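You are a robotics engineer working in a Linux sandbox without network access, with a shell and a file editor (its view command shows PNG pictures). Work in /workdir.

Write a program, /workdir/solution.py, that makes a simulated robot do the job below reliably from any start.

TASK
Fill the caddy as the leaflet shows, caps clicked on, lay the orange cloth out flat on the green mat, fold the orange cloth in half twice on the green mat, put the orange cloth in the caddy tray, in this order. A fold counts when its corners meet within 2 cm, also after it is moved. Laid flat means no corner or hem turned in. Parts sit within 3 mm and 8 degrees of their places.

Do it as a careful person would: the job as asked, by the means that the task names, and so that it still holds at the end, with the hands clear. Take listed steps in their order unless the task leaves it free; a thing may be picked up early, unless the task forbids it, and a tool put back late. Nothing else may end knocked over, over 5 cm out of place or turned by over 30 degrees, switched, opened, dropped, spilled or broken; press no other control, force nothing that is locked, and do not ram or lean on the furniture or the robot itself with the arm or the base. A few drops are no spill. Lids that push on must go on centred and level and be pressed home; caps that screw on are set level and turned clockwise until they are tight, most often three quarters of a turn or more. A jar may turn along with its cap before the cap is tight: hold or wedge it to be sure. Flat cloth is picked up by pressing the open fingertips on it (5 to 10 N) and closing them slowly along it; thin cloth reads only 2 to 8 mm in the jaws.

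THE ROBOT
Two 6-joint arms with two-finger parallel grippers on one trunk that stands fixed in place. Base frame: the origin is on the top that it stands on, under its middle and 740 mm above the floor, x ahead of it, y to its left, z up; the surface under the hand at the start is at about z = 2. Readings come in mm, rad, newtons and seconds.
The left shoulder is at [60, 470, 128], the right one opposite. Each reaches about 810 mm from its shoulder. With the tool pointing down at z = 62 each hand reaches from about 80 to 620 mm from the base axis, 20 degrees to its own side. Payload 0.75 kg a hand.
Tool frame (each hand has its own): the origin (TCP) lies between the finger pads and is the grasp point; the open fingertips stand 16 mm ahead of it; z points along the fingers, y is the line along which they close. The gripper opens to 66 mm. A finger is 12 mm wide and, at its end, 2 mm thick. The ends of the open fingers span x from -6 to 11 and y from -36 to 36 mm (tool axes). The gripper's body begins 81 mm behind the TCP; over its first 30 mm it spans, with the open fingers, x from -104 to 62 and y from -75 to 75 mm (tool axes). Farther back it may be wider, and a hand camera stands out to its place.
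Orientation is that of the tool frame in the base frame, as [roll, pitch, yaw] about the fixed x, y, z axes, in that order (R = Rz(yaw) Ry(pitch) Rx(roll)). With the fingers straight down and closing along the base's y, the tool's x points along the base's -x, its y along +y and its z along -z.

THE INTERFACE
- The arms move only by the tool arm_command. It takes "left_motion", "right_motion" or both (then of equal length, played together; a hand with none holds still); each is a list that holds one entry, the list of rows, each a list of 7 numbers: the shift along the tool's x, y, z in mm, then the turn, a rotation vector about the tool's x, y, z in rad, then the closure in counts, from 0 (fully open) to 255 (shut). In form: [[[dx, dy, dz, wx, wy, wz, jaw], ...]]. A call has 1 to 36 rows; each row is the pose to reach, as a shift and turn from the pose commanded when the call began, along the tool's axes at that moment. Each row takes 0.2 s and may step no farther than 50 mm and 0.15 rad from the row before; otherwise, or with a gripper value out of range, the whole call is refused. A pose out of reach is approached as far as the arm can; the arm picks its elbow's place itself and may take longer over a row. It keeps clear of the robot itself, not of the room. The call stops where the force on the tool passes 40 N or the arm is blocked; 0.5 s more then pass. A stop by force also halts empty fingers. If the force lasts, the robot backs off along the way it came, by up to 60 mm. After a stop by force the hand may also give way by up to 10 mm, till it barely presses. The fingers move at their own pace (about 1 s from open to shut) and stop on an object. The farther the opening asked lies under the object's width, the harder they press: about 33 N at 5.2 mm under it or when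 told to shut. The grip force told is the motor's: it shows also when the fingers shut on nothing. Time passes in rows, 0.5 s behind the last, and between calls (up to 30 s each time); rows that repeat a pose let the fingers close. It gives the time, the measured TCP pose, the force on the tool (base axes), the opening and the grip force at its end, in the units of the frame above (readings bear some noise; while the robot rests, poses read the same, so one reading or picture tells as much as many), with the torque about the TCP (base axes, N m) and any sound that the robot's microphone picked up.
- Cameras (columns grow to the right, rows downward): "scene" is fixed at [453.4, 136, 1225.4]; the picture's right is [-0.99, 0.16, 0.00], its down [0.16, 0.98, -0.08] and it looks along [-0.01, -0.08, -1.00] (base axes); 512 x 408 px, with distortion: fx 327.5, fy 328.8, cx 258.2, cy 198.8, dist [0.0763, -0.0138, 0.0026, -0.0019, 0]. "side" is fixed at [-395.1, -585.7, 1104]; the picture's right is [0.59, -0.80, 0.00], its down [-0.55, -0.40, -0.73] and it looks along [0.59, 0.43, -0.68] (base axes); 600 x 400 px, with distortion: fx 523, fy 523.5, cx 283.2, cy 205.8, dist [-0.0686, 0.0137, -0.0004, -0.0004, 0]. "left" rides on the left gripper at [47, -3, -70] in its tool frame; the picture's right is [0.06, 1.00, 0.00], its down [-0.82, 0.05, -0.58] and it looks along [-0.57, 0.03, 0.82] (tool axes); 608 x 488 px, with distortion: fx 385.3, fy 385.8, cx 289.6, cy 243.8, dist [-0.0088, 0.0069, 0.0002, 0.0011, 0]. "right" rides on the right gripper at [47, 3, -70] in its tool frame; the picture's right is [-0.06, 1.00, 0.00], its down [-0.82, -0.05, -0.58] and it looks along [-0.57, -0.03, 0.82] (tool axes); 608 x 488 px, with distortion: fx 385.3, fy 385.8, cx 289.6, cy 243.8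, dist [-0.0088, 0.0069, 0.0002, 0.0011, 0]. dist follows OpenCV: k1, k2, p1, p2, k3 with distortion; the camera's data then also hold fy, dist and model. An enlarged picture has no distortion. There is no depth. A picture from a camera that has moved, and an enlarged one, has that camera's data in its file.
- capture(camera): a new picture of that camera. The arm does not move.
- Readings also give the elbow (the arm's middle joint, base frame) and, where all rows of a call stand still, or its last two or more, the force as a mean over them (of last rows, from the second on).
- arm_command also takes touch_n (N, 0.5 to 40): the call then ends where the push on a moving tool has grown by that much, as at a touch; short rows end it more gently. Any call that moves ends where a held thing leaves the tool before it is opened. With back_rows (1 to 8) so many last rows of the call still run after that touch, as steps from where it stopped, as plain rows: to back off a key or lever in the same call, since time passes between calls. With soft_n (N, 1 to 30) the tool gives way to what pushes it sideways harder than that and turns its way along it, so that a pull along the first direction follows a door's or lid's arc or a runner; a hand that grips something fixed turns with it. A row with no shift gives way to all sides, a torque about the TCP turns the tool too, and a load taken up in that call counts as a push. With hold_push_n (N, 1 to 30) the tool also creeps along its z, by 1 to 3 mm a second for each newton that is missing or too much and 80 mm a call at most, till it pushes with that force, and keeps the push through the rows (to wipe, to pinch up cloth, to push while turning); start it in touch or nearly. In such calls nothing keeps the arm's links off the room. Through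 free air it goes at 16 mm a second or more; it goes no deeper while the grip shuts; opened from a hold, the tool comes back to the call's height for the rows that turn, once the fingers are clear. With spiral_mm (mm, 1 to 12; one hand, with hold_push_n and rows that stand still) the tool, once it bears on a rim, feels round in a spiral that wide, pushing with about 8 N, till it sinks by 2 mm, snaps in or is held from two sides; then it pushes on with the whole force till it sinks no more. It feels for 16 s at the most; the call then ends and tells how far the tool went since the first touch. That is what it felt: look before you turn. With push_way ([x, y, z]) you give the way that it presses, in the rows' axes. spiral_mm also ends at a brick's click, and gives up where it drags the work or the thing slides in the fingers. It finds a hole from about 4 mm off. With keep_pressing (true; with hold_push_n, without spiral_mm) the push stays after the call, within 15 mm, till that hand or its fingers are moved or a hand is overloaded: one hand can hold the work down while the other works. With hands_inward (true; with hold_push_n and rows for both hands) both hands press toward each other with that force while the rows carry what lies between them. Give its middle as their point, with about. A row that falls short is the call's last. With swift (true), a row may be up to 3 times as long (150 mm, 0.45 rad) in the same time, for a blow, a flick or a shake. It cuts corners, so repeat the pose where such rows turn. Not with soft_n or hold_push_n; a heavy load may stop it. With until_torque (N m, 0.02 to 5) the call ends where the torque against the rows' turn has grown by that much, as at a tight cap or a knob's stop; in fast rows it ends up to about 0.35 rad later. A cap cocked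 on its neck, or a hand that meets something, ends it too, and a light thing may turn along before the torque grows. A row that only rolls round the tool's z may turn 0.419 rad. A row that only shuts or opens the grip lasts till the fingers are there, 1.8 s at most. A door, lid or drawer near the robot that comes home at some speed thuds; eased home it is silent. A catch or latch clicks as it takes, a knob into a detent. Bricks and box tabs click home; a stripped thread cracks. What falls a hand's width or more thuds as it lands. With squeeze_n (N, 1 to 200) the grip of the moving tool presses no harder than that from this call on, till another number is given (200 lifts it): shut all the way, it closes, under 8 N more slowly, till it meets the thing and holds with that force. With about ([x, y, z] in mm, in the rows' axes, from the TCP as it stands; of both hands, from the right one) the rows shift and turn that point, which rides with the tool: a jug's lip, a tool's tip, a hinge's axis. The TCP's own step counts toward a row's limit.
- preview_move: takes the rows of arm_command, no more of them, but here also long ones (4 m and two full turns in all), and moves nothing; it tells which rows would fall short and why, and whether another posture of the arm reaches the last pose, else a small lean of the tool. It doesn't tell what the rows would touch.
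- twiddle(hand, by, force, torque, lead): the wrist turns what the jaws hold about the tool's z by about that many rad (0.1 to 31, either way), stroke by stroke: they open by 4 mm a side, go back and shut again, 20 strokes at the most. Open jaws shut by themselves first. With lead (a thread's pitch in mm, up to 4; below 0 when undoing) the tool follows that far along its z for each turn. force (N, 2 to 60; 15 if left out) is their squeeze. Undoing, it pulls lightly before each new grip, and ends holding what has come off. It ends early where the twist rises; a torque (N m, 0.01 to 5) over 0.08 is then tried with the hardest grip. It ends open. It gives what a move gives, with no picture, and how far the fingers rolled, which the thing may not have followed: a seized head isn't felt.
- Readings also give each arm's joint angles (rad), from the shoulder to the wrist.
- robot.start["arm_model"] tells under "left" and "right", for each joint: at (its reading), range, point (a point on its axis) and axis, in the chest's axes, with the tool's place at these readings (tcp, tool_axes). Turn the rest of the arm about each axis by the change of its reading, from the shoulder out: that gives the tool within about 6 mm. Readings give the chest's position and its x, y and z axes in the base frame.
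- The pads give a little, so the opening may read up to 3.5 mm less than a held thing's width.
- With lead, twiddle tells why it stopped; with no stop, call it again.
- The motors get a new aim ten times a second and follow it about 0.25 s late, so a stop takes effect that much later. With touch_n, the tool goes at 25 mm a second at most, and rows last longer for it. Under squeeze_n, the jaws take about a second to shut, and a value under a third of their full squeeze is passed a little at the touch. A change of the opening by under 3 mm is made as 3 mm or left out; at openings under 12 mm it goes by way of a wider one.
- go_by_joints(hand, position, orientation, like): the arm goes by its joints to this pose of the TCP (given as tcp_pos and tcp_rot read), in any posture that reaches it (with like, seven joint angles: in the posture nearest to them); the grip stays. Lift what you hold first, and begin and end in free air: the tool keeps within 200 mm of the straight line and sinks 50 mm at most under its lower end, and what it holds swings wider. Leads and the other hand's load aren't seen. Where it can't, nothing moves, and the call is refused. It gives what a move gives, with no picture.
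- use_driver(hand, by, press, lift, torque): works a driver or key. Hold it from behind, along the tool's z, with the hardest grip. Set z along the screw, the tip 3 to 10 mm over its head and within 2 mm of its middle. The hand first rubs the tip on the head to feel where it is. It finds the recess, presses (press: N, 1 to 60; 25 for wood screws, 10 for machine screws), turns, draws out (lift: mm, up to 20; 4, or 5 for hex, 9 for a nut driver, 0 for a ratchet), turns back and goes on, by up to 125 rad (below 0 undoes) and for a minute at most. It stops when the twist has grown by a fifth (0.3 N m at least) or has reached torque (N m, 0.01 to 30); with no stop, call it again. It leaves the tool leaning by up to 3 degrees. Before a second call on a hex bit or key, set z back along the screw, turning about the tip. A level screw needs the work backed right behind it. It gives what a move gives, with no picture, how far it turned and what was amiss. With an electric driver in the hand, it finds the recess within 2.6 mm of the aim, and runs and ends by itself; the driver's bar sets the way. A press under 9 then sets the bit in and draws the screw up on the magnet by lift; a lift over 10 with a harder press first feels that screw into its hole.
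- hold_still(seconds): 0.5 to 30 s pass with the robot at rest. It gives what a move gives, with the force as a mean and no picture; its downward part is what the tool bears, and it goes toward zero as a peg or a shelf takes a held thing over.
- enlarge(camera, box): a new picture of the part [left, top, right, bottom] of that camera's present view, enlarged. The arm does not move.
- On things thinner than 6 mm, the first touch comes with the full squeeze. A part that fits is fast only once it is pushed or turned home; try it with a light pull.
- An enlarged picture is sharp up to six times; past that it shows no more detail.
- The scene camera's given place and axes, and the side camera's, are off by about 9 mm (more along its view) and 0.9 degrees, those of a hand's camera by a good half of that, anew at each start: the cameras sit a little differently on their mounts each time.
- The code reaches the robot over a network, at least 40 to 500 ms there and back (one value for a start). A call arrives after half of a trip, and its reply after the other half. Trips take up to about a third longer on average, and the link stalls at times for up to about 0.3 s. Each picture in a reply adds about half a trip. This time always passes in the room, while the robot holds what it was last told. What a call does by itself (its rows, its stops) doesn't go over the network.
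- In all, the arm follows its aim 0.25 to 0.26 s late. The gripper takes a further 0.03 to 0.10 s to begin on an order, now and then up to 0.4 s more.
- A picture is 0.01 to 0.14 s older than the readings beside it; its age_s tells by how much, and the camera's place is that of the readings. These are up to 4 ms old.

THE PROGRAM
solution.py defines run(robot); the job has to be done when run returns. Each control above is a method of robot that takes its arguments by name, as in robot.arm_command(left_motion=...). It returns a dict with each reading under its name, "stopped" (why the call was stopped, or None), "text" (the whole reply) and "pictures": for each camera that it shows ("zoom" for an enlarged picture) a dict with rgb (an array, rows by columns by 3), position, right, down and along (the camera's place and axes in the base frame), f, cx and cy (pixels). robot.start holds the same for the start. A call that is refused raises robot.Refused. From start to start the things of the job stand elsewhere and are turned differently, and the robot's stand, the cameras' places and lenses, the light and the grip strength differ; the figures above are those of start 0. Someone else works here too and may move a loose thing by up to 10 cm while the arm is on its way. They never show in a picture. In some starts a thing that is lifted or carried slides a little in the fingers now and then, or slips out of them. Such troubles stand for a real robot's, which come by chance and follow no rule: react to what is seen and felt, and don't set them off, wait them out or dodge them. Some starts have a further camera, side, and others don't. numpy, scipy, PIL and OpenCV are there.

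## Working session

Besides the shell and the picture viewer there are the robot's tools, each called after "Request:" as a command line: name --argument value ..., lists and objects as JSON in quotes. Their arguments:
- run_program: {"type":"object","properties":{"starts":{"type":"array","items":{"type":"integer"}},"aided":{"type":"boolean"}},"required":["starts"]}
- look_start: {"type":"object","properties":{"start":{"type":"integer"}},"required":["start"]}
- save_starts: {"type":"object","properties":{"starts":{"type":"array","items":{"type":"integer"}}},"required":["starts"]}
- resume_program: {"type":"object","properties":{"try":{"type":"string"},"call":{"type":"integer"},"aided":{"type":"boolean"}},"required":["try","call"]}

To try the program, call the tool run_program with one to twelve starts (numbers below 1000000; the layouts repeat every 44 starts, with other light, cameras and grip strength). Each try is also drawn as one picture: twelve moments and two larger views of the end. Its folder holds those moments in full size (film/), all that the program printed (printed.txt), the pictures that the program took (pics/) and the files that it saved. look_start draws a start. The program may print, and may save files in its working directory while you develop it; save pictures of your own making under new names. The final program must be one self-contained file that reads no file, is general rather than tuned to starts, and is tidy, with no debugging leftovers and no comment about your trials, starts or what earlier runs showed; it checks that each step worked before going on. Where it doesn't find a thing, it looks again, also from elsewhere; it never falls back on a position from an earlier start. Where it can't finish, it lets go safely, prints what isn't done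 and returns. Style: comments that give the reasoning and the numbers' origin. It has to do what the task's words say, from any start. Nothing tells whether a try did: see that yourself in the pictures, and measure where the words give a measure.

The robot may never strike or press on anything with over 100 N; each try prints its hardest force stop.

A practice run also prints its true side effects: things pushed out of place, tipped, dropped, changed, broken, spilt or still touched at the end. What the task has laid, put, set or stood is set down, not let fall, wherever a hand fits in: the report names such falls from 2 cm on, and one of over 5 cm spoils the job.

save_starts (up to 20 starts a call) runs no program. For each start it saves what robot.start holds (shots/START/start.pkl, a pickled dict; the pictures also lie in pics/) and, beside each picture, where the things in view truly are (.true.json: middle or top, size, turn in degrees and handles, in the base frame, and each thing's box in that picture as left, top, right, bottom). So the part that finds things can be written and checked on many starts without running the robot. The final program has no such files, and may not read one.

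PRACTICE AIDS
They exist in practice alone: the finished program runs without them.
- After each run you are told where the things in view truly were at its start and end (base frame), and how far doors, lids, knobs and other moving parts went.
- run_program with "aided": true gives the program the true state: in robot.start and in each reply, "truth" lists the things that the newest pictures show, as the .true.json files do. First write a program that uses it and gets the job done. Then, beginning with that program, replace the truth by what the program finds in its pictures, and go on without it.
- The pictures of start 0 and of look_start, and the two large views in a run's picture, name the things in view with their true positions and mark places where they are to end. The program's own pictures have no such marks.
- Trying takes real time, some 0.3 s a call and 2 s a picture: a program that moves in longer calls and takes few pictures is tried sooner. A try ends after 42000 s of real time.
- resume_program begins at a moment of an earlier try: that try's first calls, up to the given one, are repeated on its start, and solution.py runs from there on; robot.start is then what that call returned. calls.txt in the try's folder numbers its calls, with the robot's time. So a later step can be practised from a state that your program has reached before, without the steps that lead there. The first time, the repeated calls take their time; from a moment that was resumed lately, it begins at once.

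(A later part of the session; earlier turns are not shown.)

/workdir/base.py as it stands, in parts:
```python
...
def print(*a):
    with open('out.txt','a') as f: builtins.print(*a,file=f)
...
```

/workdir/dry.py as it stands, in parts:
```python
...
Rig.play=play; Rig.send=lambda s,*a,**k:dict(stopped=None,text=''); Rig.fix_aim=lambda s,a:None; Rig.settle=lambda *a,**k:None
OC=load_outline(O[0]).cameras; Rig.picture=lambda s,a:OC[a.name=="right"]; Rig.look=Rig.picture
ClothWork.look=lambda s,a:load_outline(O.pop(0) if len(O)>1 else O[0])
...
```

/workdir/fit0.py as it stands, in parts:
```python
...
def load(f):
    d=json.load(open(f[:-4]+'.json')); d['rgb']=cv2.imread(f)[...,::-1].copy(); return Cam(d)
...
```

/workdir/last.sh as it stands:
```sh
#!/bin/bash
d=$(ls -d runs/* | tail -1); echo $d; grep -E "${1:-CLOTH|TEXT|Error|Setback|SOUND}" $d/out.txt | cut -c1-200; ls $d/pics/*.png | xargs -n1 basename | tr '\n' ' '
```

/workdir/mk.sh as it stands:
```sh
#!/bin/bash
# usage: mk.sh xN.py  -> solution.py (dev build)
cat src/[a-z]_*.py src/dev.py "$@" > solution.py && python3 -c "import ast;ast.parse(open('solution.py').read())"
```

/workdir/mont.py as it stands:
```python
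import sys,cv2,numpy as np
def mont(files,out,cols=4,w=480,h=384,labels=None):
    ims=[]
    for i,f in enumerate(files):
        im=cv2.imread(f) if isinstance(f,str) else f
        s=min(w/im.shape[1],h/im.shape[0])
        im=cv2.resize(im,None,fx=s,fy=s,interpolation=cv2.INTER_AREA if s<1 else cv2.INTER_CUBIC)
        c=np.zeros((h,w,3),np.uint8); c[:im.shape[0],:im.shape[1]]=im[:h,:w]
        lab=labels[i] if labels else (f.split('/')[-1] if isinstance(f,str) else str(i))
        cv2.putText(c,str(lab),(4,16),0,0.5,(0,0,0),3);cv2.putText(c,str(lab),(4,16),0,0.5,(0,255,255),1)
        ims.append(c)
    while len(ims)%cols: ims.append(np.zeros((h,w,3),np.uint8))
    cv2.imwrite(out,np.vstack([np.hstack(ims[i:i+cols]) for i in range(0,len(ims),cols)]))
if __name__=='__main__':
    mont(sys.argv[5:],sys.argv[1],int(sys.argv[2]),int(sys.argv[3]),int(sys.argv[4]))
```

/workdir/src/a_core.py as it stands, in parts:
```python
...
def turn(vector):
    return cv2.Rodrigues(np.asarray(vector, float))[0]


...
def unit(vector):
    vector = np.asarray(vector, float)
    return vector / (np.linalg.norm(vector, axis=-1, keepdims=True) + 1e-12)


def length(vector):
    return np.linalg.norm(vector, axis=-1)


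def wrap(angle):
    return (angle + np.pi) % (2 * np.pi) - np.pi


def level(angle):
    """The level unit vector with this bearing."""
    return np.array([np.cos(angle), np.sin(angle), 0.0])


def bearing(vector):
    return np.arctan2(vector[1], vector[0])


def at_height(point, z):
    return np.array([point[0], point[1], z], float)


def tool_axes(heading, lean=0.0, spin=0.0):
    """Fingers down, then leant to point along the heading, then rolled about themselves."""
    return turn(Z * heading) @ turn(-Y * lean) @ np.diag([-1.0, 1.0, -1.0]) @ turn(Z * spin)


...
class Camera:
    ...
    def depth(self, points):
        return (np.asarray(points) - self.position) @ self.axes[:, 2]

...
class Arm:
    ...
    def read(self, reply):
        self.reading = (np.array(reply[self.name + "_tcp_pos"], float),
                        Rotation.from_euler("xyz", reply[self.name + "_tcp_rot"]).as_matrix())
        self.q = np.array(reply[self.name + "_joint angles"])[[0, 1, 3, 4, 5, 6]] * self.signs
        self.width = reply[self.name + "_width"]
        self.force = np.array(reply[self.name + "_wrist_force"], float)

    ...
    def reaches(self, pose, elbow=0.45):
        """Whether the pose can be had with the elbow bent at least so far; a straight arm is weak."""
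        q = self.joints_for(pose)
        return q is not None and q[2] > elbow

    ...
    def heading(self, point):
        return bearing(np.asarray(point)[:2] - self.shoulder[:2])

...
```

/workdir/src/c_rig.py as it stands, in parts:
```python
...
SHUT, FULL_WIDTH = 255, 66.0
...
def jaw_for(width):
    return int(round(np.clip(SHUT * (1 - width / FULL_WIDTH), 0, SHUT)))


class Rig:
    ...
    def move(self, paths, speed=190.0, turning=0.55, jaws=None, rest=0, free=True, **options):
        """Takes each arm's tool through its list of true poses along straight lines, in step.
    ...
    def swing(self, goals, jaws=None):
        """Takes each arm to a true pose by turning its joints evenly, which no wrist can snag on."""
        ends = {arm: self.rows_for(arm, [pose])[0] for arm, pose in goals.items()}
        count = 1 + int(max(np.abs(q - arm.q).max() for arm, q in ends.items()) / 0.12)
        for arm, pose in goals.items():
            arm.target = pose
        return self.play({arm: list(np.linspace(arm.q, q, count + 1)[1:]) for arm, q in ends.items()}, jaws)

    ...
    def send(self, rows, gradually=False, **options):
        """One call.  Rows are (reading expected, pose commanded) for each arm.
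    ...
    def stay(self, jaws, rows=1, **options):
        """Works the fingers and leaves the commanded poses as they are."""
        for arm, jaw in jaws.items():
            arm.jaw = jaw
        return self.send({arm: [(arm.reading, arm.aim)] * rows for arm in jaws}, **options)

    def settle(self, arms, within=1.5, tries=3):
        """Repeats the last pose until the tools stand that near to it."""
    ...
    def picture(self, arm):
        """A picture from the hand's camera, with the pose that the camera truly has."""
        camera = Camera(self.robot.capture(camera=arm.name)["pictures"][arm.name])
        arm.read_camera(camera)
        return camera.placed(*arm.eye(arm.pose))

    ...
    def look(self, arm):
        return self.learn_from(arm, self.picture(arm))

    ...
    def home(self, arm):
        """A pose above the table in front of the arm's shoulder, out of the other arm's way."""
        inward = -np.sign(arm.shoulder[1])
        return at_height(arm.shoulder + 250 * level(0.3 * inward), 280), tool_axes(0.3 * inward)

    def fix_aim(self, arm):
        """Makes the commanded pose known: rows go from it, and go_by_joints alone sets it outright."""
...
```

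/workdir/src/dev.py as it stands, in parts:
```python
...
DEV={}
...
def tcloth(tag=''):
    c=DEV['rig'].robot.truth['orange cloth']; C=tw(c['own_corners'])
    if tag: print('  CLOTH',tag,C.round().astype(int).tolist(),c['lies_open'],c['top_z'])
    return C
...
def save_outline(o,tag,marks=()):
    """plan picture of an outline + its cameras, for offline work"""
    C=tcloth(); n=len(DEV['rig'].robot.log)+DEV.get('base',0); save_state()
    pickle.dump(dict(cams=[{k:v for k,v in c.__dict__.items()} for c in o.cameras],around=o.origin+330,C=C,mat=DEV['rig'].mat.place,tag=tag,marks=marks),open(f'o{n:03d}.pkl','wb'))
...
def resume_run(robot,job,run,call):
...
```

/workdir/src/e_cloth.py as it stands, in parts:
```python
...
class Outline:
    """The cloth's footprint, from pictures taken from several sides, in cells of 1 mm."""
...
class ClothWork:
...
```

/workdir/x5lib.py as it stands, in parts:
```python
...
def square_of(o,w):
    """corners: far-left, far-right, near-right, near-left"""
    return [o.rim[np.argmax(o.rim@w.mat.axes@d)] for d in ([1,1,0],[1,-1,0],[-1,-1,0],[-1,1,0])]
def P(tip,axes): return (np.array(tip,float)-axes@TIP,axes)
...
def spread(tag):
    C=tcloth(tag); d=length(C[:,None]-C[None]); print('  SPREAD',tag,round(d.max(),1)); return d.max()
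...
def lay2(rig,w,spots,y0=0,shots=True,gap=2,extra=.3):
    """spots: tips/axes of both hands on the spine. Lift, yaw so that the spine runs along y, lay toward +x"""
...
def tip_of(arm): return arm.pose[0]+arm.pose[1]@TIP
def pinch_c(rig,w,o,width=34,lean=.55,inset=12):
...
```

Request:
resume_program --try "025_start4" --call 122 --aided true

```text
start 4: the program ran to its end; ended at 295 s after 38 calls; force stops 0; side effects: none; picture: runs/026_start4/film.png
truly, at the start (base frame, mm): screen spray middle [591.0, 235.0, 45.0], turned 178.0 degrees; putty pot middle [669.0, 275.0, 22.0], turned -3.0 degrees; red dust brush middle [560.0, 317.0, 39.0], turned -81.0 degrees; yellow swab tube middle [461.0, 411.0, 35.0], turned 150.0 degrees; teal spray cap middle [656.0, -19.0, 13.0], turned -50.0 degrees; purple pot cap middle [680.0, 442.0, 5.0], turned -62.0 degrees; black tube cap middle [689.0, 157.0, 7.0], turned 75.0 degrees; orange cloth middle [283.0, -396.0, 15.0], its own corners [[262.0, -416.0, 1.0], [351.0, -465.0, 1.0], [293.0, -464.0, 33.0], [276.0, -298.0, 1.0]], 21% lying open; green mat top [374.0, -40.0, 2.0], turned -90.0 degrees; caddy tray top [306.0, 280.0, 4.0], turned -90.0 degrees; yellow mended phone middle [467.0, 755.0, 77.0], turned -90.0 degrees; green mended phone middle [467.0, 675.0, 77.0], turned -90.0 degrees; test charger middle [345.0, 795.0, 19.0], turned -90.0 degrees; blue mended phone middle [467.0, 835.0, 77.0], turned -90.0 degrees; black mended phone middle [467.0, 595.0, 77.0], turned -90.0 degrees; charging lead plug middle [324.0, 602.0, 4.0], turned 0.0 degrees
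truly, at the end (base frame, mm): screen spray middle [591.0, 235.0, 45.0], turned 178.0 degrees; putty pot middle [669.0, 275.0, 22.0], turned -3.0 degrees; red dust brush middle [560.0, 317.0, 39.0], turned -81.0 degrees; yellow swab tube middle [461.0, 411.0, 35.0], turned 150.0 degrees; teal spray cap middle [656.0, -19.0, 13.0], turned -50.0 degrees; purple pot cap middle [680.0, 442.0, 5.0], turned -62.0 degrees; black tube cap middle [689.0, 157.0, 7.0], turned 75.0 degrees; orange cloth middle [329.0, -18.0, 6.0], its own corners [[253.0, -74.0, 6.0], [278.0, -92.0, 7.0], [278.0, -88.0, 9.0], [278.0, -92.0, 3.0]], 27% lying open; green mat top [374.0, -40.0, 2.0], turned -90.0 degrees; caddy tray top [306.0, 280.0, 4.0], turned -90.0 degrees; care caddy middle [337.0, 280.0, 12.0], turned -90.0 degrees
```

```bash
cd /workdir; ./last.sh "CLOTH|TEXT|Error|Setback|Refused|SPREAD|  L |  tip"
```

```text
runs/026_start4
  CLOTH C 1.7 at [ 2.3 -0.8  3.6] moved [ 0.8 -0.4 -0.5] [[411, 107, 3], [410, -169, 3], [409, -165, 4], [409, 106, 7]] 0.47 17.0
  CLOTH dragged 1.7 [[366, 83, 3], [370, -145, 3], [367, -141, 5], [363, 82, 7]] 0.44 39.0
  L [237.6 -31.6   7.8] K [366.4 -30.1   4.5]
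  tip [346.9 -30.9  12. ]
  CLOTH over [[365, 82, 3], [368, -145, 3], [365, -142, 5], [363, 81, 7]] 0.44 38.0
  CLOTH M 2.9 [[365, 82, 3], [378, -122, 3], [377, -120, 5], [367, 71, 6]] 0.43 39.0
  CLOTH hang1 [[361, -36, 34], [375, -34, 60], [377, -42, 65], [370, -31, 56]] 0.08 188.0
  SPREAD hang1 35.4
  CLOTH hang2 [[199, -82, 35], [196, -99, 66], [173, -97, 69], [201, -98, 62]] 0.09 190.0
  SPREAD hang2 45.4
  CLOTH laid [[260, -75, 5], [286, -92, 6], [287, -89, 9], [284, -92, 3]] 0.26 34.0
  SPREAD laid 31.1
  CLOTH f2 done [[260, -75, 6], [285, -93, 7], [285, -89, 9], [285, -93, 3]] 0.27 23.0
  SPREAD f2 done 31.0
153_right.png 155_left.png 156_right.png 169_right.png 174_right.png 178_right.png 180_right.png 185_zoom.png 186_zoom.png 195_left.png 196_right.png 
```

```bash
cd /workdir; p=runs/026_start4/pics; python3 mont.py v/a.png 3 420 336 $p/169_right.png $p/174_right.png $p/178_right.png $p/180_right.png $p/186_zoom.png $p/196_right.png
```

```text
(no output)
```

View /workdir/v/a.png

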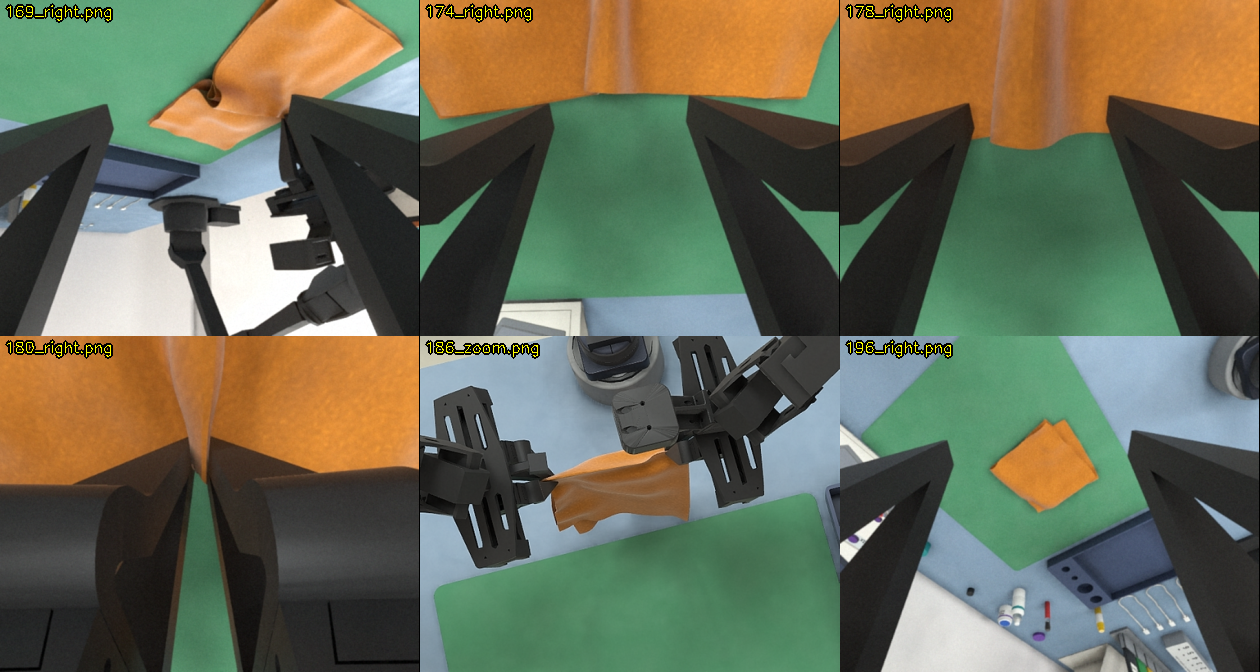

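```bash
cd /workdir; cat > x16.py <<'E'
def job(rig):
    w=ClothWork(rig); L,R=rig.arms; o=w.look(w.spot); t,ax,u=pinch_c(rig,w,o); a=bearing(u); K0=tcloth(); W0=length(K0[0]-K0[1]); axr=tool_axes(a,-.1)
    rig.swing({R:P(t+[120,-60,110],axr)})
    for n,(target,zc,zm,wm,F) in enumerate([(26,20,10,44,0),(34,20,10,44,0),(26,20,5,30,3),(20,35,10,50,0),(30,35,12,44,0)]):
        x=0; rig.move({L:[P(at_height(t,zc+8),ax)]},speed=50,free=False)
        for k in range(7):
            K=tcloth(); g=W0-length(K[0]-K[1])
            if g>target-3: break
            x+=np.clip(target-g,6,25); rig.move({L:[P(at_height(t-x*u,zc),ax)]},speed=50,free=False)
        tl=tip_of(L); K=tcloth('T%d drag %d gather %.0f zL %.0f'%(n,x,g,tl[2])); v=unit(at_height(K[:2].mean(0)-tl,0)); gp=at_height(tl+98*v,zm)
        rig.move({R:[P(gp+[5,0,55],axr)]},jaws={R:jaw_for(wm)}); rig.move({R:[P(gp,axr)]},speed=60,free=not F)
        if not F: rig.settle([R],2,2)
        rig.picture(R); d0=length((tcloth()-tip_of(R))[:,:2])
        if F: rig.stay({R:R.jaw},rows=2,hold_push_n=F); rig.stay({R:SHUT},rows=4,gradually=True,hold_push_n=F)
        else: rig.stay({R:SHUT},rows=2)
        tr=tip_of(R); d1=length((tcloth()-tr)[:,:2])
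        rig.move({R:[P(tr+45*Z,axr)],L:[P(tl+40*Z,ax)]},speed=70,free=False); d2=length((tcloth()-tr)[:,:2])
        print('  RES',n,'tip',tr,'w',R.width,'before',d0.round(),'shut',d1.round(),'lifted',d2.round())
        if n==4: break
        rig.move({R:[P(tr+4*Z,axr)],L:[P(at_height(tl,16),ax)]},speed=70,free=False); rig.stay({R:jaw_for(40)},rows=2); rig.move({R:[P(tr+[30,0,70],axr),P(t+[120,-60,110],axr)]},free=False)
        rig.move({L:[P(at_height(t+45*u,14),ax)]},speed=50,free=False); tcloth('pushed back'); rig.picture(R); t=t+20*u*0
    lay2(rig,w,{L:(tl,ax),R:(tr,axr)},-20,False)
def run(robot): resume_run(robot,job,'025_start4',122)
E
./mk.sh x5lib.py x16.py; python3 dry.py 025_start4 122 | cut -c1-150 | tail -8
```

```text
  RES 1 tip [229.  -34.5  10. ] w 2.0 before [241. 242. 239. 240.] shut [241. 242. 239. 240.] lifted [241. 242. 239. 240.]
  RES 2 tip [229.  -34.5   5. ] w 2.0 before [241. 242. 239. 240.] shut [241. 242. 239. 240.] lifted [241. 242. 239. 240.]
  RES 3 tip [264.  -33.3  10. ] w 2.0 before [213. 214. 211. 213.] shut [213. 214. 211. 213.] lifted [213. 214. 211. 213.]
  RES 4 tip [229.  -34.5  12. ] w 2.0 before [241. 242. 239. 240.] shut [241. 242. 239. 240.] lifted [241. 242. 239. 240.]
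  SPREAD hang1 278.3
  SPREAD hang2 278.3
  SPREAD laid 278.3
  SPREAD f2 done 278.3
```

Request:
resume_program --try "025_start4" --call 122 --aided true

```text
start 4: the program ran to its end; ended at 287 s after 35 calls; force stops 0; side effects: ck cloth is still touched; picture: runs/027_start4/film.png
truly, at the start (base frame, mm): screen spray middle [591.0, 235.0, 45.0], turned 178.0 degrees; putty pot middle [669.0, 275.0, 22.0], turned -3.0 degrees; red dust brush middle [560.0, 317.0, 39.0], turned -81.0 degrees; yellow swab tube middle [461.0, 411.0, 35.0], turned 150.0 degrees; teal spray cap middle [656.0, -19.0, 13.0], turned -50.0 degrees; purple pot cap middle [680.0, 442.0, 5.0], turned -62.0 degrees; black tube cap middle [689.0, 157.0, 7.0], turned 75.0 degrees; orange cloth middle [283.0, -396.0, 15.0], its own corners [[262.0, -416.0, 1.0], [351.0, -465.0, 1.0], [293.0, -464.0, 33.0], [276.0, -298.0, 1.0]], 21% lying open; green mat top [374.0, -40.0, 2.0], turned -90.0 degrees; caddy tray top [306.0, 280.0, 4.0], turned -90.0 degrees; yellow mended phone middle [467.0, 755.0, 77.0], turned -90.0 degrees; green mended phone middle [467.0, 675.0, 77.0], turned -90.0 degrees; test charger middle [345.0, 795.0, 19.0], turned -90.0 degrees; blue mended phone middle [467.0, 835.0, 77.0], turned -90.0 degrees; black mended phone middle [467.0, 595.0, 77.0], turned -90.0 degrees; charging lead plug middle [324.0, 602.0, 4.0], turned 0.0 degrees
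truly, at the end (base frame, mm): screen spray middle [591.0, 235.0, 45.0], turned 178.0 degrees; putty pot middle [669.0, 275.0, 22.0], turned -3.0 degrees; red dust brush middle [560.0, 317.0, 39.0], turned -81.0 degrees; yellow swab tube middle [461.0, 411.0, 35.0], turned 150.0 degrees; teal spray cap middle [656.0, -19.0, 13.0], turned -50.0 degrees; purple pot cap middle [680.0, 442.0, 5.0], turned -62.0 degrees; black tube cap middle [689.0, 157.0, 7.0], turned 75.0 degrees; orange cloth middle [363.0, -33.0, 9.0], its own corners [[426.0, 64.0, 3.0], [437.0, -122.0, 3.0], [451.0, -100.0, 3.0], [424.0, 59.0, 7.0]], 36% lying open; green mat top [374.0, -40.0, 2.0], turned -90.0 degrees; caddy tray top [306.0, 280.0, 4.0], turned -90.0 degrees; care caddy middle [337.0, 280.0, 12.0], turned -90.0 degrees; caddy leaflet middle [646.0, -285.0, 133.0], turned -90.0 degrees
```

```bash
cd /workdir; ./last.sh "CLOTH|TEXT|Error|Setback|Refused|SPREAD|RES"
```

```text
runs/027_start4
  CLOTH C 1.9 at [ 3.4 -1.5  3.1] moved [-0.4 -1.4 -0.1] [[411, 110, 3], [423, -166, 3], [419, -159, 4], [410, 101, 7]] 0.46 30.0
  CLOTH T0 drag 25 gather 31 zL 15 [[408, 95, 3], [421, -150, 3], [416, -143, 4], [406, 85, 6]] 0.46 39.0
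  RES 0 tip [382.3 -28.    8.2] w 3.0 before [127. 125. 117. 118.] shut [125. 124. 100. 109.] lifted [111. 111.  88.  96.]
  CLOTH pushed back [[405, 93, 3], [428, -152, 3], [442, -138, 5], [410, 85, 6]] 0.36 42.0
  CLOTH T1 drag 0 gather 32 zL 20 [[408, 92, 3], [429, -151, 3], [443, -132, 4], [413, 83, 7]] 0.42 41.0
  RES 1 tip [407.9 -31.3   5.9] w 3.0 before [125. 120. 106. 116.] shut [112. 113.  88.  96.] lifted [97. 99. 76. 81.]
    raise Setback("the %s hand cannot reach %s" % (arm.name, pose[0].round()))
<run_path>.Setback: the right hand cannot reach [443. -31.  92.]
154_right.png 156_left.png 157_right.png 174_right.png 182_right.png 188_right.png 
```

```bash
cd /workdir; cat >> x5lib.py <<'E'
def press_pinch(rig,spots,width,force=7,tag=''):
    rig.move({a:[P(t+28*Z,ax)] for a,(t,ax) in spots.items()},jaws={a:jaw_for(width) for a in spots}); rig.settle(list(spots),1.5,2)
    rig.move({a:[P(t+3*Z,ax)] for a,(t,ax) in spots.items()},speed=60,free=False)
    a=list(spots)[0]; o=dict(push_way=(a.aim[1].T@-Z).tolist()) if len(spots)==1 else {}
    rig.stay({a:a.jaw for a in spots},rows=3,hold_push_n=force,**o); p0=tip_of(a); rig.stay({a:SHUT for a in spots},rows=5,gradually=True,hold_push_n=force,**o)
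    tcloth('%s %s at %s moved %s'%(tag,[a.width for a in spots],p0-spots[a][0],tip_of(a)-p0))
def hang_lay(rig,spots,end,lead,way,gap=0,tag=''):
    L,R=rig.arms; mid=np.mean([t for t,_ in spots.values()],0); v=at_height(spots[R][0]-spots[L][0],0); d=length(v)+gap
    ang=wrap(2*(bearing(lead)+np.pi/2-bearing(v)))/2
    def pair(place,k,tilt):
        Q=turn(Z*ang*k); T=turn(np.cross(Z,lead)*tilt)
        return {a:P(np.array(place,float)+Q@unit(v)*d/2*s,T@Q@spots[a][1]) for a,s in((L,-1),(R,1))}
    def path(S): return {arm:[s[arm] for s in S] for arm in rig.arms}
    S=[pair(at_height(end-b*lead,z),1,t) for b,z,t in way]; start=end-way[0][0]*lead
    rig.move(path([pair(at_height(mid,50),0,0),pair(at_height(mid+.15*(start-mid),160),0,0)]),speed=110,rest=1,free=False); spread(tag+' hang1')
    rig.move(path([pair(at_height((mid+start)/2,168),.5,way[0][2]/2),S[0]]),speed=110,rest=3,free=False); spread(tag+' hang2')
    rig.move(path(S[1:]),speed=100,free=False); spread(tag+' laid')
    rig.stay({a:jaw_for(16) for a in rig.arms},rows=3); t=way[-1][2]
    rig.move(path([pair(at_height(end+22*lead,35),1,t),pair(at_height(end+25*lead,110),1,t/2)]),speed=100,free=False)
    for a in rig.arms: rig.fix_aim(a)
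def corners_along(o,u):
    v=np.cross(Z,u); return [o.rim[np.argmax(o.rim@d)] for d in (u+v,u-v,-u-v,-u+v)]
def edge_along(o,p,u,back=30):
    line=p+np.arange(-back,back+10.)[:,None]*u; return line[np.argmax(o.depth(line)>0)]
def fold1y(rig,w,o,u,centre):
    L,R=rig.arms; FL,FR,NR,NL=square_of(o,w); M1,M2=(FL+NL)/2,(FR+NR)/2; v=unit(M1-M2); a=bearing(v)
    spots={L:(M1-11*v,tool_axes(a-np.pi,.2)),R:(M2+11*v,tool_axes(a,.2))}
    rig.swing({a:P(t-110*ax[:,2],ax) for a,(t,ax) in spots.items()}); press_pinch(rig,spots,30,7,'f1')
    hang_lay(rig,spots,centre-55*u,-u,[(162,167,.4),(103,96,.5),(35,28,.6),(0,11,.6)],0,'f1')
    o=w.look(centre); tcloth('f1 done'); save_outline(o,'f1'); return o
def fold2w(rig,w,o,u,lean=.75,shots=True):
    L,R=rig.arms; FL,FR,NR,NL=corners_along(o,u); C=(NL+NR)/2; M=(FL+FR)/2; u=unit(M-C); a=bearing(u); C,M=edge_along(o,C,u),edge_along(o,M,-u)
    axl=tool_axes(a,.7); tp=M-55*u+Z; axr=tool_axes(a+np.pi,lean)
    rig.swing({R:rig.home(R),L:P(tp-110*axl[:,2],axl)}); press_pinch(rig,{L:(tp,axl)},34,6,'top'); tp=tip_of(L)
    rig.move({L:[P(at_height(tp-4*u,30),axl),P(at_height(tp-24*u,48),axl)]},speed=60,free=False); tcloth('peeled')
    tr=M-14*u; rig.swing({R:P(tr-110*axr[:,2],axr)})
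    if shots: rig.picture(R)
    press_pinch(rig,{R:(tr,axr)},30,7,'low'); tr=tip_of(R)
    rig.move({L:[P(at_height(tp,42),axl),P(at_height(tp,26),axl)]},speed=50,free=False); tcloth('returned')
    rig.stay({L:jaw_for(22)},rows=2); rig.move({L:[P(at_height(tp,26)-50*axl[:,2],axl)]},free=False); axl=tool_axes(a,.55); rig.move({L:[P(C-90*axl[:,2],axl)]},jaws={L:0},free=False); rig.fix_aim(L); tcloth('left off')
    if shots: rig.picture(R)
    for k in range(3):
        C=edge_along(Outline([rig.picture(L)],C,120),C,u); press_pinch(rig,{L:(C+11*u+Z,axl)},34+3*k,7,'C')
        if L.width>.7: break
        rig.move({L:[P(C+40*Z,axl),P(C-90*axl[:,2],axl)]},jaws={L:0},free=False)
    hang_lay(rig,{L:(tip_of(L),axl),R:(tr,axr)},at_height((390,-30),3),X,[(200,165,.1),(185,135,.2),(95,95,.3),(30,27,.3),(0,12,.3)],2,'f2')
    o=w.look(at_height((340,-30),3)); spread('f2 done'); save_outline(o,'f2'); return o
E
cat > x17.py <<'E'
def job(rig):
    w=ClothWork(rig); u=level(-np.pi/4); o=fold1y(rig,w,w.look(w.spot),u,at_height((355,-40),3)); fold2w(rig,w,o,u)
def run(robot): resume_run(robot,job,'013_start4',104)
E
cat > /tmp/sh.py <<'E'
import pickle,numpy as np,cv2
d=pickle.load(open('/workdir/runs/014_start4/o122.pkl','rb')); Q=cv2.Rodrigues(np.array([0,0,-np.pi/4-.04]))[0]
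for c in d['cams']: c['position']=Q@(c['position']-[283,3,0])+[355,-40,0]; c['axes']=Q@c['axes']
pickle.dump(d,open('/workdir/runs/014_start4/oshift.pkl','wb'))
E
python3 /tmp/sh.py; ./mk.sh x5lib.py x17.py; sed -i 's/OC=load_outline(O\[0\])/OC=load_outline(O[-1])/' dry.py; python3 dry.py 013_start4 104 014_start4/oshift.pkl | grep -v SPREAD
```

```text
Traceback (most recent call last):
  File "<string>", line 1209, in resume_run
  File "<string>", line 1348, in job
  File "<string>", line 1328, in fold1y
  File "<string>", line 1315, in hang_lay
  File "<string>", line 679, in move
  File "<string>", line 661, in rows_for
Setback: the left hand cannot reach [487.  11. 183.]
```

```bash
cd /workdir; python3 - <<'E'
s=open('x5lib.py').read()
s=s.replace("def hang_lay(","""def eased(arm,tip,axes):
    for lean in np.arange(0,.71,.05):
        pose=P(tip,turn(np.cross(level(arm.heading(tip)),Z)*lean)@axes)
        if arm.reaches(pose,.7): break
    if lean>0 and DEV.get('dry'): print('eased',arm.name,tip,round(lean,2))
    return pose
def hang_lay(""").replace("return {a:P(np.array(place,float)+Q@unit(v)*d/2*s,T@Q@spots[a][1])","return {a:eased(a,np.array(place,float)+Q@unit(v)*d/2*s,T@Q@spots[a][1])")
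open('x5lib.py','w').write(s)
E
sed -i "s/^tc=G/G['DEV']['dry']=1; tc=G/" dry.py; ./mk.sh x5lib.py x17.py; python3 dry.py 013_start4 104 014_start4/oshift.pkl | grep -v SPREAD
```

```text
eased left [520.5 -25.9 167. ] 0.25
```

Request:
resume_program --try "013_start4" --call 104 --aided true

```text
start 4: the program ran to its end; ended at 304 s after 60 calls; force stops 0; side effects: none; picture: runs/028_start4/film.png
truly, at the start (base frame, mm): screen spray middle [591.0, 235.0, 45.0], turned 178.0 degrees; putty pot middle [669.0, 275.0, 22.0], turned -3.0 degrees; red dust brush middle [560.0, 317.0, 39.0], turned -81.0 degrees; yellow swab tube middle [461.0, 411.0, 35.0], turned 150.0 degrees; teal spray cap middle [656.0, -19.0, 13.0], turned -50.0 degrees; purple pot cap middle [680.0, 442.0, 5.0], turned -62.0 degrees; black tube cap middle [689.0, 157.0, 7.0], turned 75.0 degrees; orange cloth middle [283.0, -396.0, 15.0], its own corners [[262.0, -416.0, 1.0], [351.0, -465.0, 1.0], [293.0, -464.0, 33.0], [276.0, -298.0, 1.0]], 21% lying open; green mat top [374.0, -40.0, 2.0], turned -90.0 degrees; caddy tray top [306.0, 280.0, 4.0], turned -90.0 degrees; yellow mended phone middle [467.0, 755.0, 77.0], turned -90.0 degrees; green mended phone middle [467.0, 675.0, 77.0], turned -90.0 degrees; test charger middle [345.0, 795.0, 19.0], turned -90.0 degrees; blue mended phone middle [467.0, 835.0, 77.0], turned -90.0 degrees; black mended phone middle [467.0, 595.0, 77.0], turned -90.0 degrees; charging lead plug middle [324.0, 602.0, 4.0], turned 0.0 degrees
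truly, at the end (base frame, mm): screen spray middle [591.0, 235.0, 45.0], turned 178.0 degrees; putty pot middle [669.0, 275.0, 22.0], turned -3.0 degrees; red dust brush middle [560.0, 317.0, 39.0], turned -81.0 degrees; yellow swab tube middle [461.0, 411.0, 35.0], turned 150.0 degrees; teal spray cap middle [656.0, -19.0, 13.0], turned -50.0 degrees; purple pot cap middle [680.0, 442.0, 5.0], turned -62.0 degrees; black tube cap middle [689.0, 157.0, 7.0], turned 75.0 degrees; orange cloth middle [324.0, -29.0, 8.0], its own corners [[256.0, -99.0, 5.0], [257.0, -99.0, 6.0], [290.0, -111.0, 3.0], [253.0, -63.0, 3.0]], 27% lying open; green mat top [374.0, -40.0, 2.0], turned -90.0 degrees; caddy tray top [306.0, 280.0, 4.0], turned -90.0 degrees; care caddy middle [337.0, 280.0, 12.0], turned -90.0 degrees
```

```bash
cd /workdir; ./last.sh "CLOTH|TEXT|Error|Setback|Refused|SPREAD f2 d"
```

```text
runs/028_start4
  CLOTH f1 [1.7, 1.7] at [-0.6 -0.6  1.8] moved [ 0.2 -2.3  0.2] [[238, 127, 5], [254, -151, 3], [499, -135, 3], [484, 139, 5]] 0.9 16.0
  CLOTH f1 hang1 [[372, 115, 25], [380, -159, 28], [398, -160, 35], [377, 112, 24]] 0.08 162.0
  CLOTH f1 hang2 [[530, -21, 40], [340, -218, 35], [349, -229, 43], [537, -33, 46]] 0.12 174.0
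  CLOTH f1 laid [[500, 1, 3], [298, -189, 3], [301, -189, 3], [497, 0, 7]] 0.51 16.0
  CLOTH f1 done [[499, 1, 3], [298, -189, 3], [301, -189, 3], [497, 0, 7]] 0.51 18.0
  CLOTH top [1.7] at [ 1.9 -1.   3.9] moved [-0.9 -1.5  0.7] [[499, 2, 3], [298, -189, 3], [329, -184, 3], [472, -39, 6]] 0.47 34.0
  CLOTH peeled [[499, 2, 3], [298, -188, 3], [349, -169, 3], [453, -42, 6]] 0.49 55.0
  CLOTH low [1.7] at [-0.6  0.9  5.7] moved [-0.2  1.4 -0.1] [[494, -11, 3], [320, -184, 3], [369, -157, 3], [443, -53, 6]] 0.47 55.0
  CLOTH returned [[494, -11, 3], [320, -184, 3], [369, -160, 3], [443, -53, 6]] 0.44 47.0
  CLOTH left off [[494, -11, 3], [320, -184, 3], [368, -161, 3], [443, -53, 6]] 0.47 51.0
  CLOTH C [2.7] at [ 1.5 -1.5  3.8] moved [ 0.7 -1.1 -0.8] [[491, -8, 3], [317, -182, 3], [361, -161, 3], [442, -52, 6]] 0.44 56.0
  CLOTH f2 hang1 [[381, -82, 24], [381, -87, 27], [358, -114, 48], [378, -76, 43]] 0.09 176.0
  CLOTH f2 hang2 [[188, -106, 29], [175, -105, 34], [155, -95, 51], [198, -73, 32]] 0.09 169.0
  CLOTH f2 laid [[263, -100, 4], [265, -100, 5], [276, -94, 8], [260, -64, 3]] 0.24 36.0
  CLOTH f2 done [[263, -100, 5], [264, -100, 6], [297, -112, 3], [260, -64, 3]] 0.27 28.0
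  SPREAD f2 done 60.6
132_right.png 134_left.png 135_right.png 154_left.png 155_right.png 167_right.png 181_right.png 182_left.png 199_left.png 200_right.png 
```

```bash
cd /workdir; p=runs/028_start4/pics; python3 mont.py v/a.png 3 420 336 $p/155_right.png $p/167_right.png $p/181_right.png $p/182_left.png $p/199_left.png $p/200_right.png
```

```text
(no output)
```

View /workdir/v/a.png

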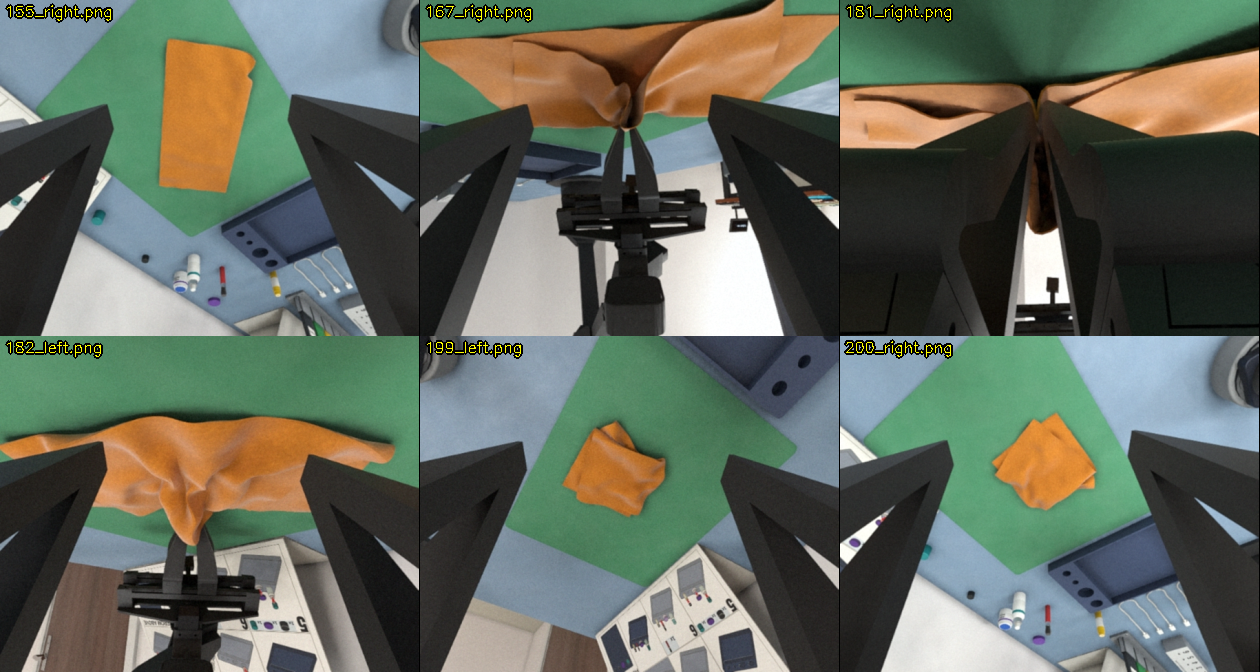

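```bash
cd /workdir; ls runs/028_start4/s*.pkl; cat >> x5lib.py <<'E'
def wipe(rig,arm,t,ax,shift,force=3,width=34,tag=''):
    rig.move({arm:[P(t+30*Z,ax)]},jaws={arm:jaw_for(width)}); rig.move({arm:[P(t+4*Z,ax)]},speed=60,free=False)
    o=dict(hold_push_n=force,push_way=(arm.aim[1].T@-Z).tolist()); rig.stay({arm:arm.jaw},rows=2,**o); p0=tip_of(arm); todo=shift*1.0
    for k in range(3):
        step=todo+unit(todo)*(3 if k==0 else 0)
        rig.send({arm:[tuple((p+s*step,A) for p,A in(arm.reading,arm.aim)) for s in (.3,.6,1,1)]},**o); arm.goal,arm.target=arm.q,None
        got=at_height(tip_of(arm)-p0,0); todo=unit(shift)*(length(shift)-got@unit(shift))
        if length(shift)-got@unit(shift)<2.5: break
    tcloth('%s moved %s in %d'%(tag,got,k+1)); p=tip_of(arm); rig.move({arm:[P(p+35*Z,ax)]},speed=80,free=False); rig.fix_aim(arm)
def rel(tag,u):
    C=tcloth(); Q=np.array([u,np.cross(Z,u)]); print('  REL',tag,'top-low',(Q@(C[2]-C[1])).round(),(Q@(C[3]-C[0])).round())
def fold2w(rig,w,o,u,lean=.75,shots=True,peel=15):
    L,R=rig.arms; FL,FR,NR,NL=corners_along(o,u); C=(NL+NR)/2; M=(FL+FR)/2; u=unit(M-C); a=bearing(u); C,M=edge_along(o,C,u),edge_along(o,M,-u)
    axl=tool_axes(a,.55); tp=M-58*u+Z; axr=tool_axes(a+np.pi,lean); rel('start',u)
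    rig.swing({R:rig.home(R),L:P(tp-110*axl[:,2],axl)}); wipe(rig,L,tp,axl,-peel*u,tag='peel'); rel('peeled',u)
    tr=M-11*u; rig.swing({R:P(tr-110*axr[:,2],axr),L:P(tp-30*u+50*Z,axl)})
    o2=Outline([rig.picture(R)],M,120); M2=edge_along(o2,M,-u); print('  M moved',(M2-M)@u); tr=M2-11*u
    press_pinch(rig,{R:(tr,axr)},30,7,'low'); tr=tip_of(R); rel('low',u)
    if shots: rig.picture(L)
    wipe(rig,L,tp-(peel+6)*u,axl,(peel-2)*u,width=40,tag='restore'); rel('restored',u)
    rig.move({L:[P(C-90*axl[:,2],axl)]},jaws={L:0})
    for k in range(3):
        C=edge_along(Outline([rig.picture(L)],C,120),C,u); press_pinch(rig,{L:(C+11*u+Z,axl)},32+3*k,7,'C'); rel('C',u)
        if L.width>.7: break
        rig.move({L:[P(C+40*Z,axl),P(C-90*axl[:,2],axl)]},jaws={L:0},free=False)
    hang_lay(rig,{L:(tip_of(L),axl),R:(tr,axr)},at_height((390,-30),3),X,[(200,165,.1),(185,135,.2),(95,95,.3),(30,27,.3),(0,12,.3)],2,'f2')
    o=w.look(at_height((340,-30),3)); spread('f2 done'); save_outline(o,'f2'); return o
E
n=$(ls runs/028_start4/s*.pkl | head -1 | grep -o 's[0-9]*.pkl' | tr -dc 0-9); echo $n; cat > x17.py <<E
def job(rig):
    w=ClothWork(rig); u=level(-np.pi/4); fold2w(rig,w,w.look(w.spot),u)
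def run(robot): resume_run(robot,job,'028_start4',$n)
E
./mk.sh x5lib.py x17.py; python3 dry.py 028_start4 $n | grep -vE "SPREAD|REL"
```

```text
runs/028_start4/s124.pkl
runs/028_start4/s164.pkl
124
  M moved -1.0000000000000002
```

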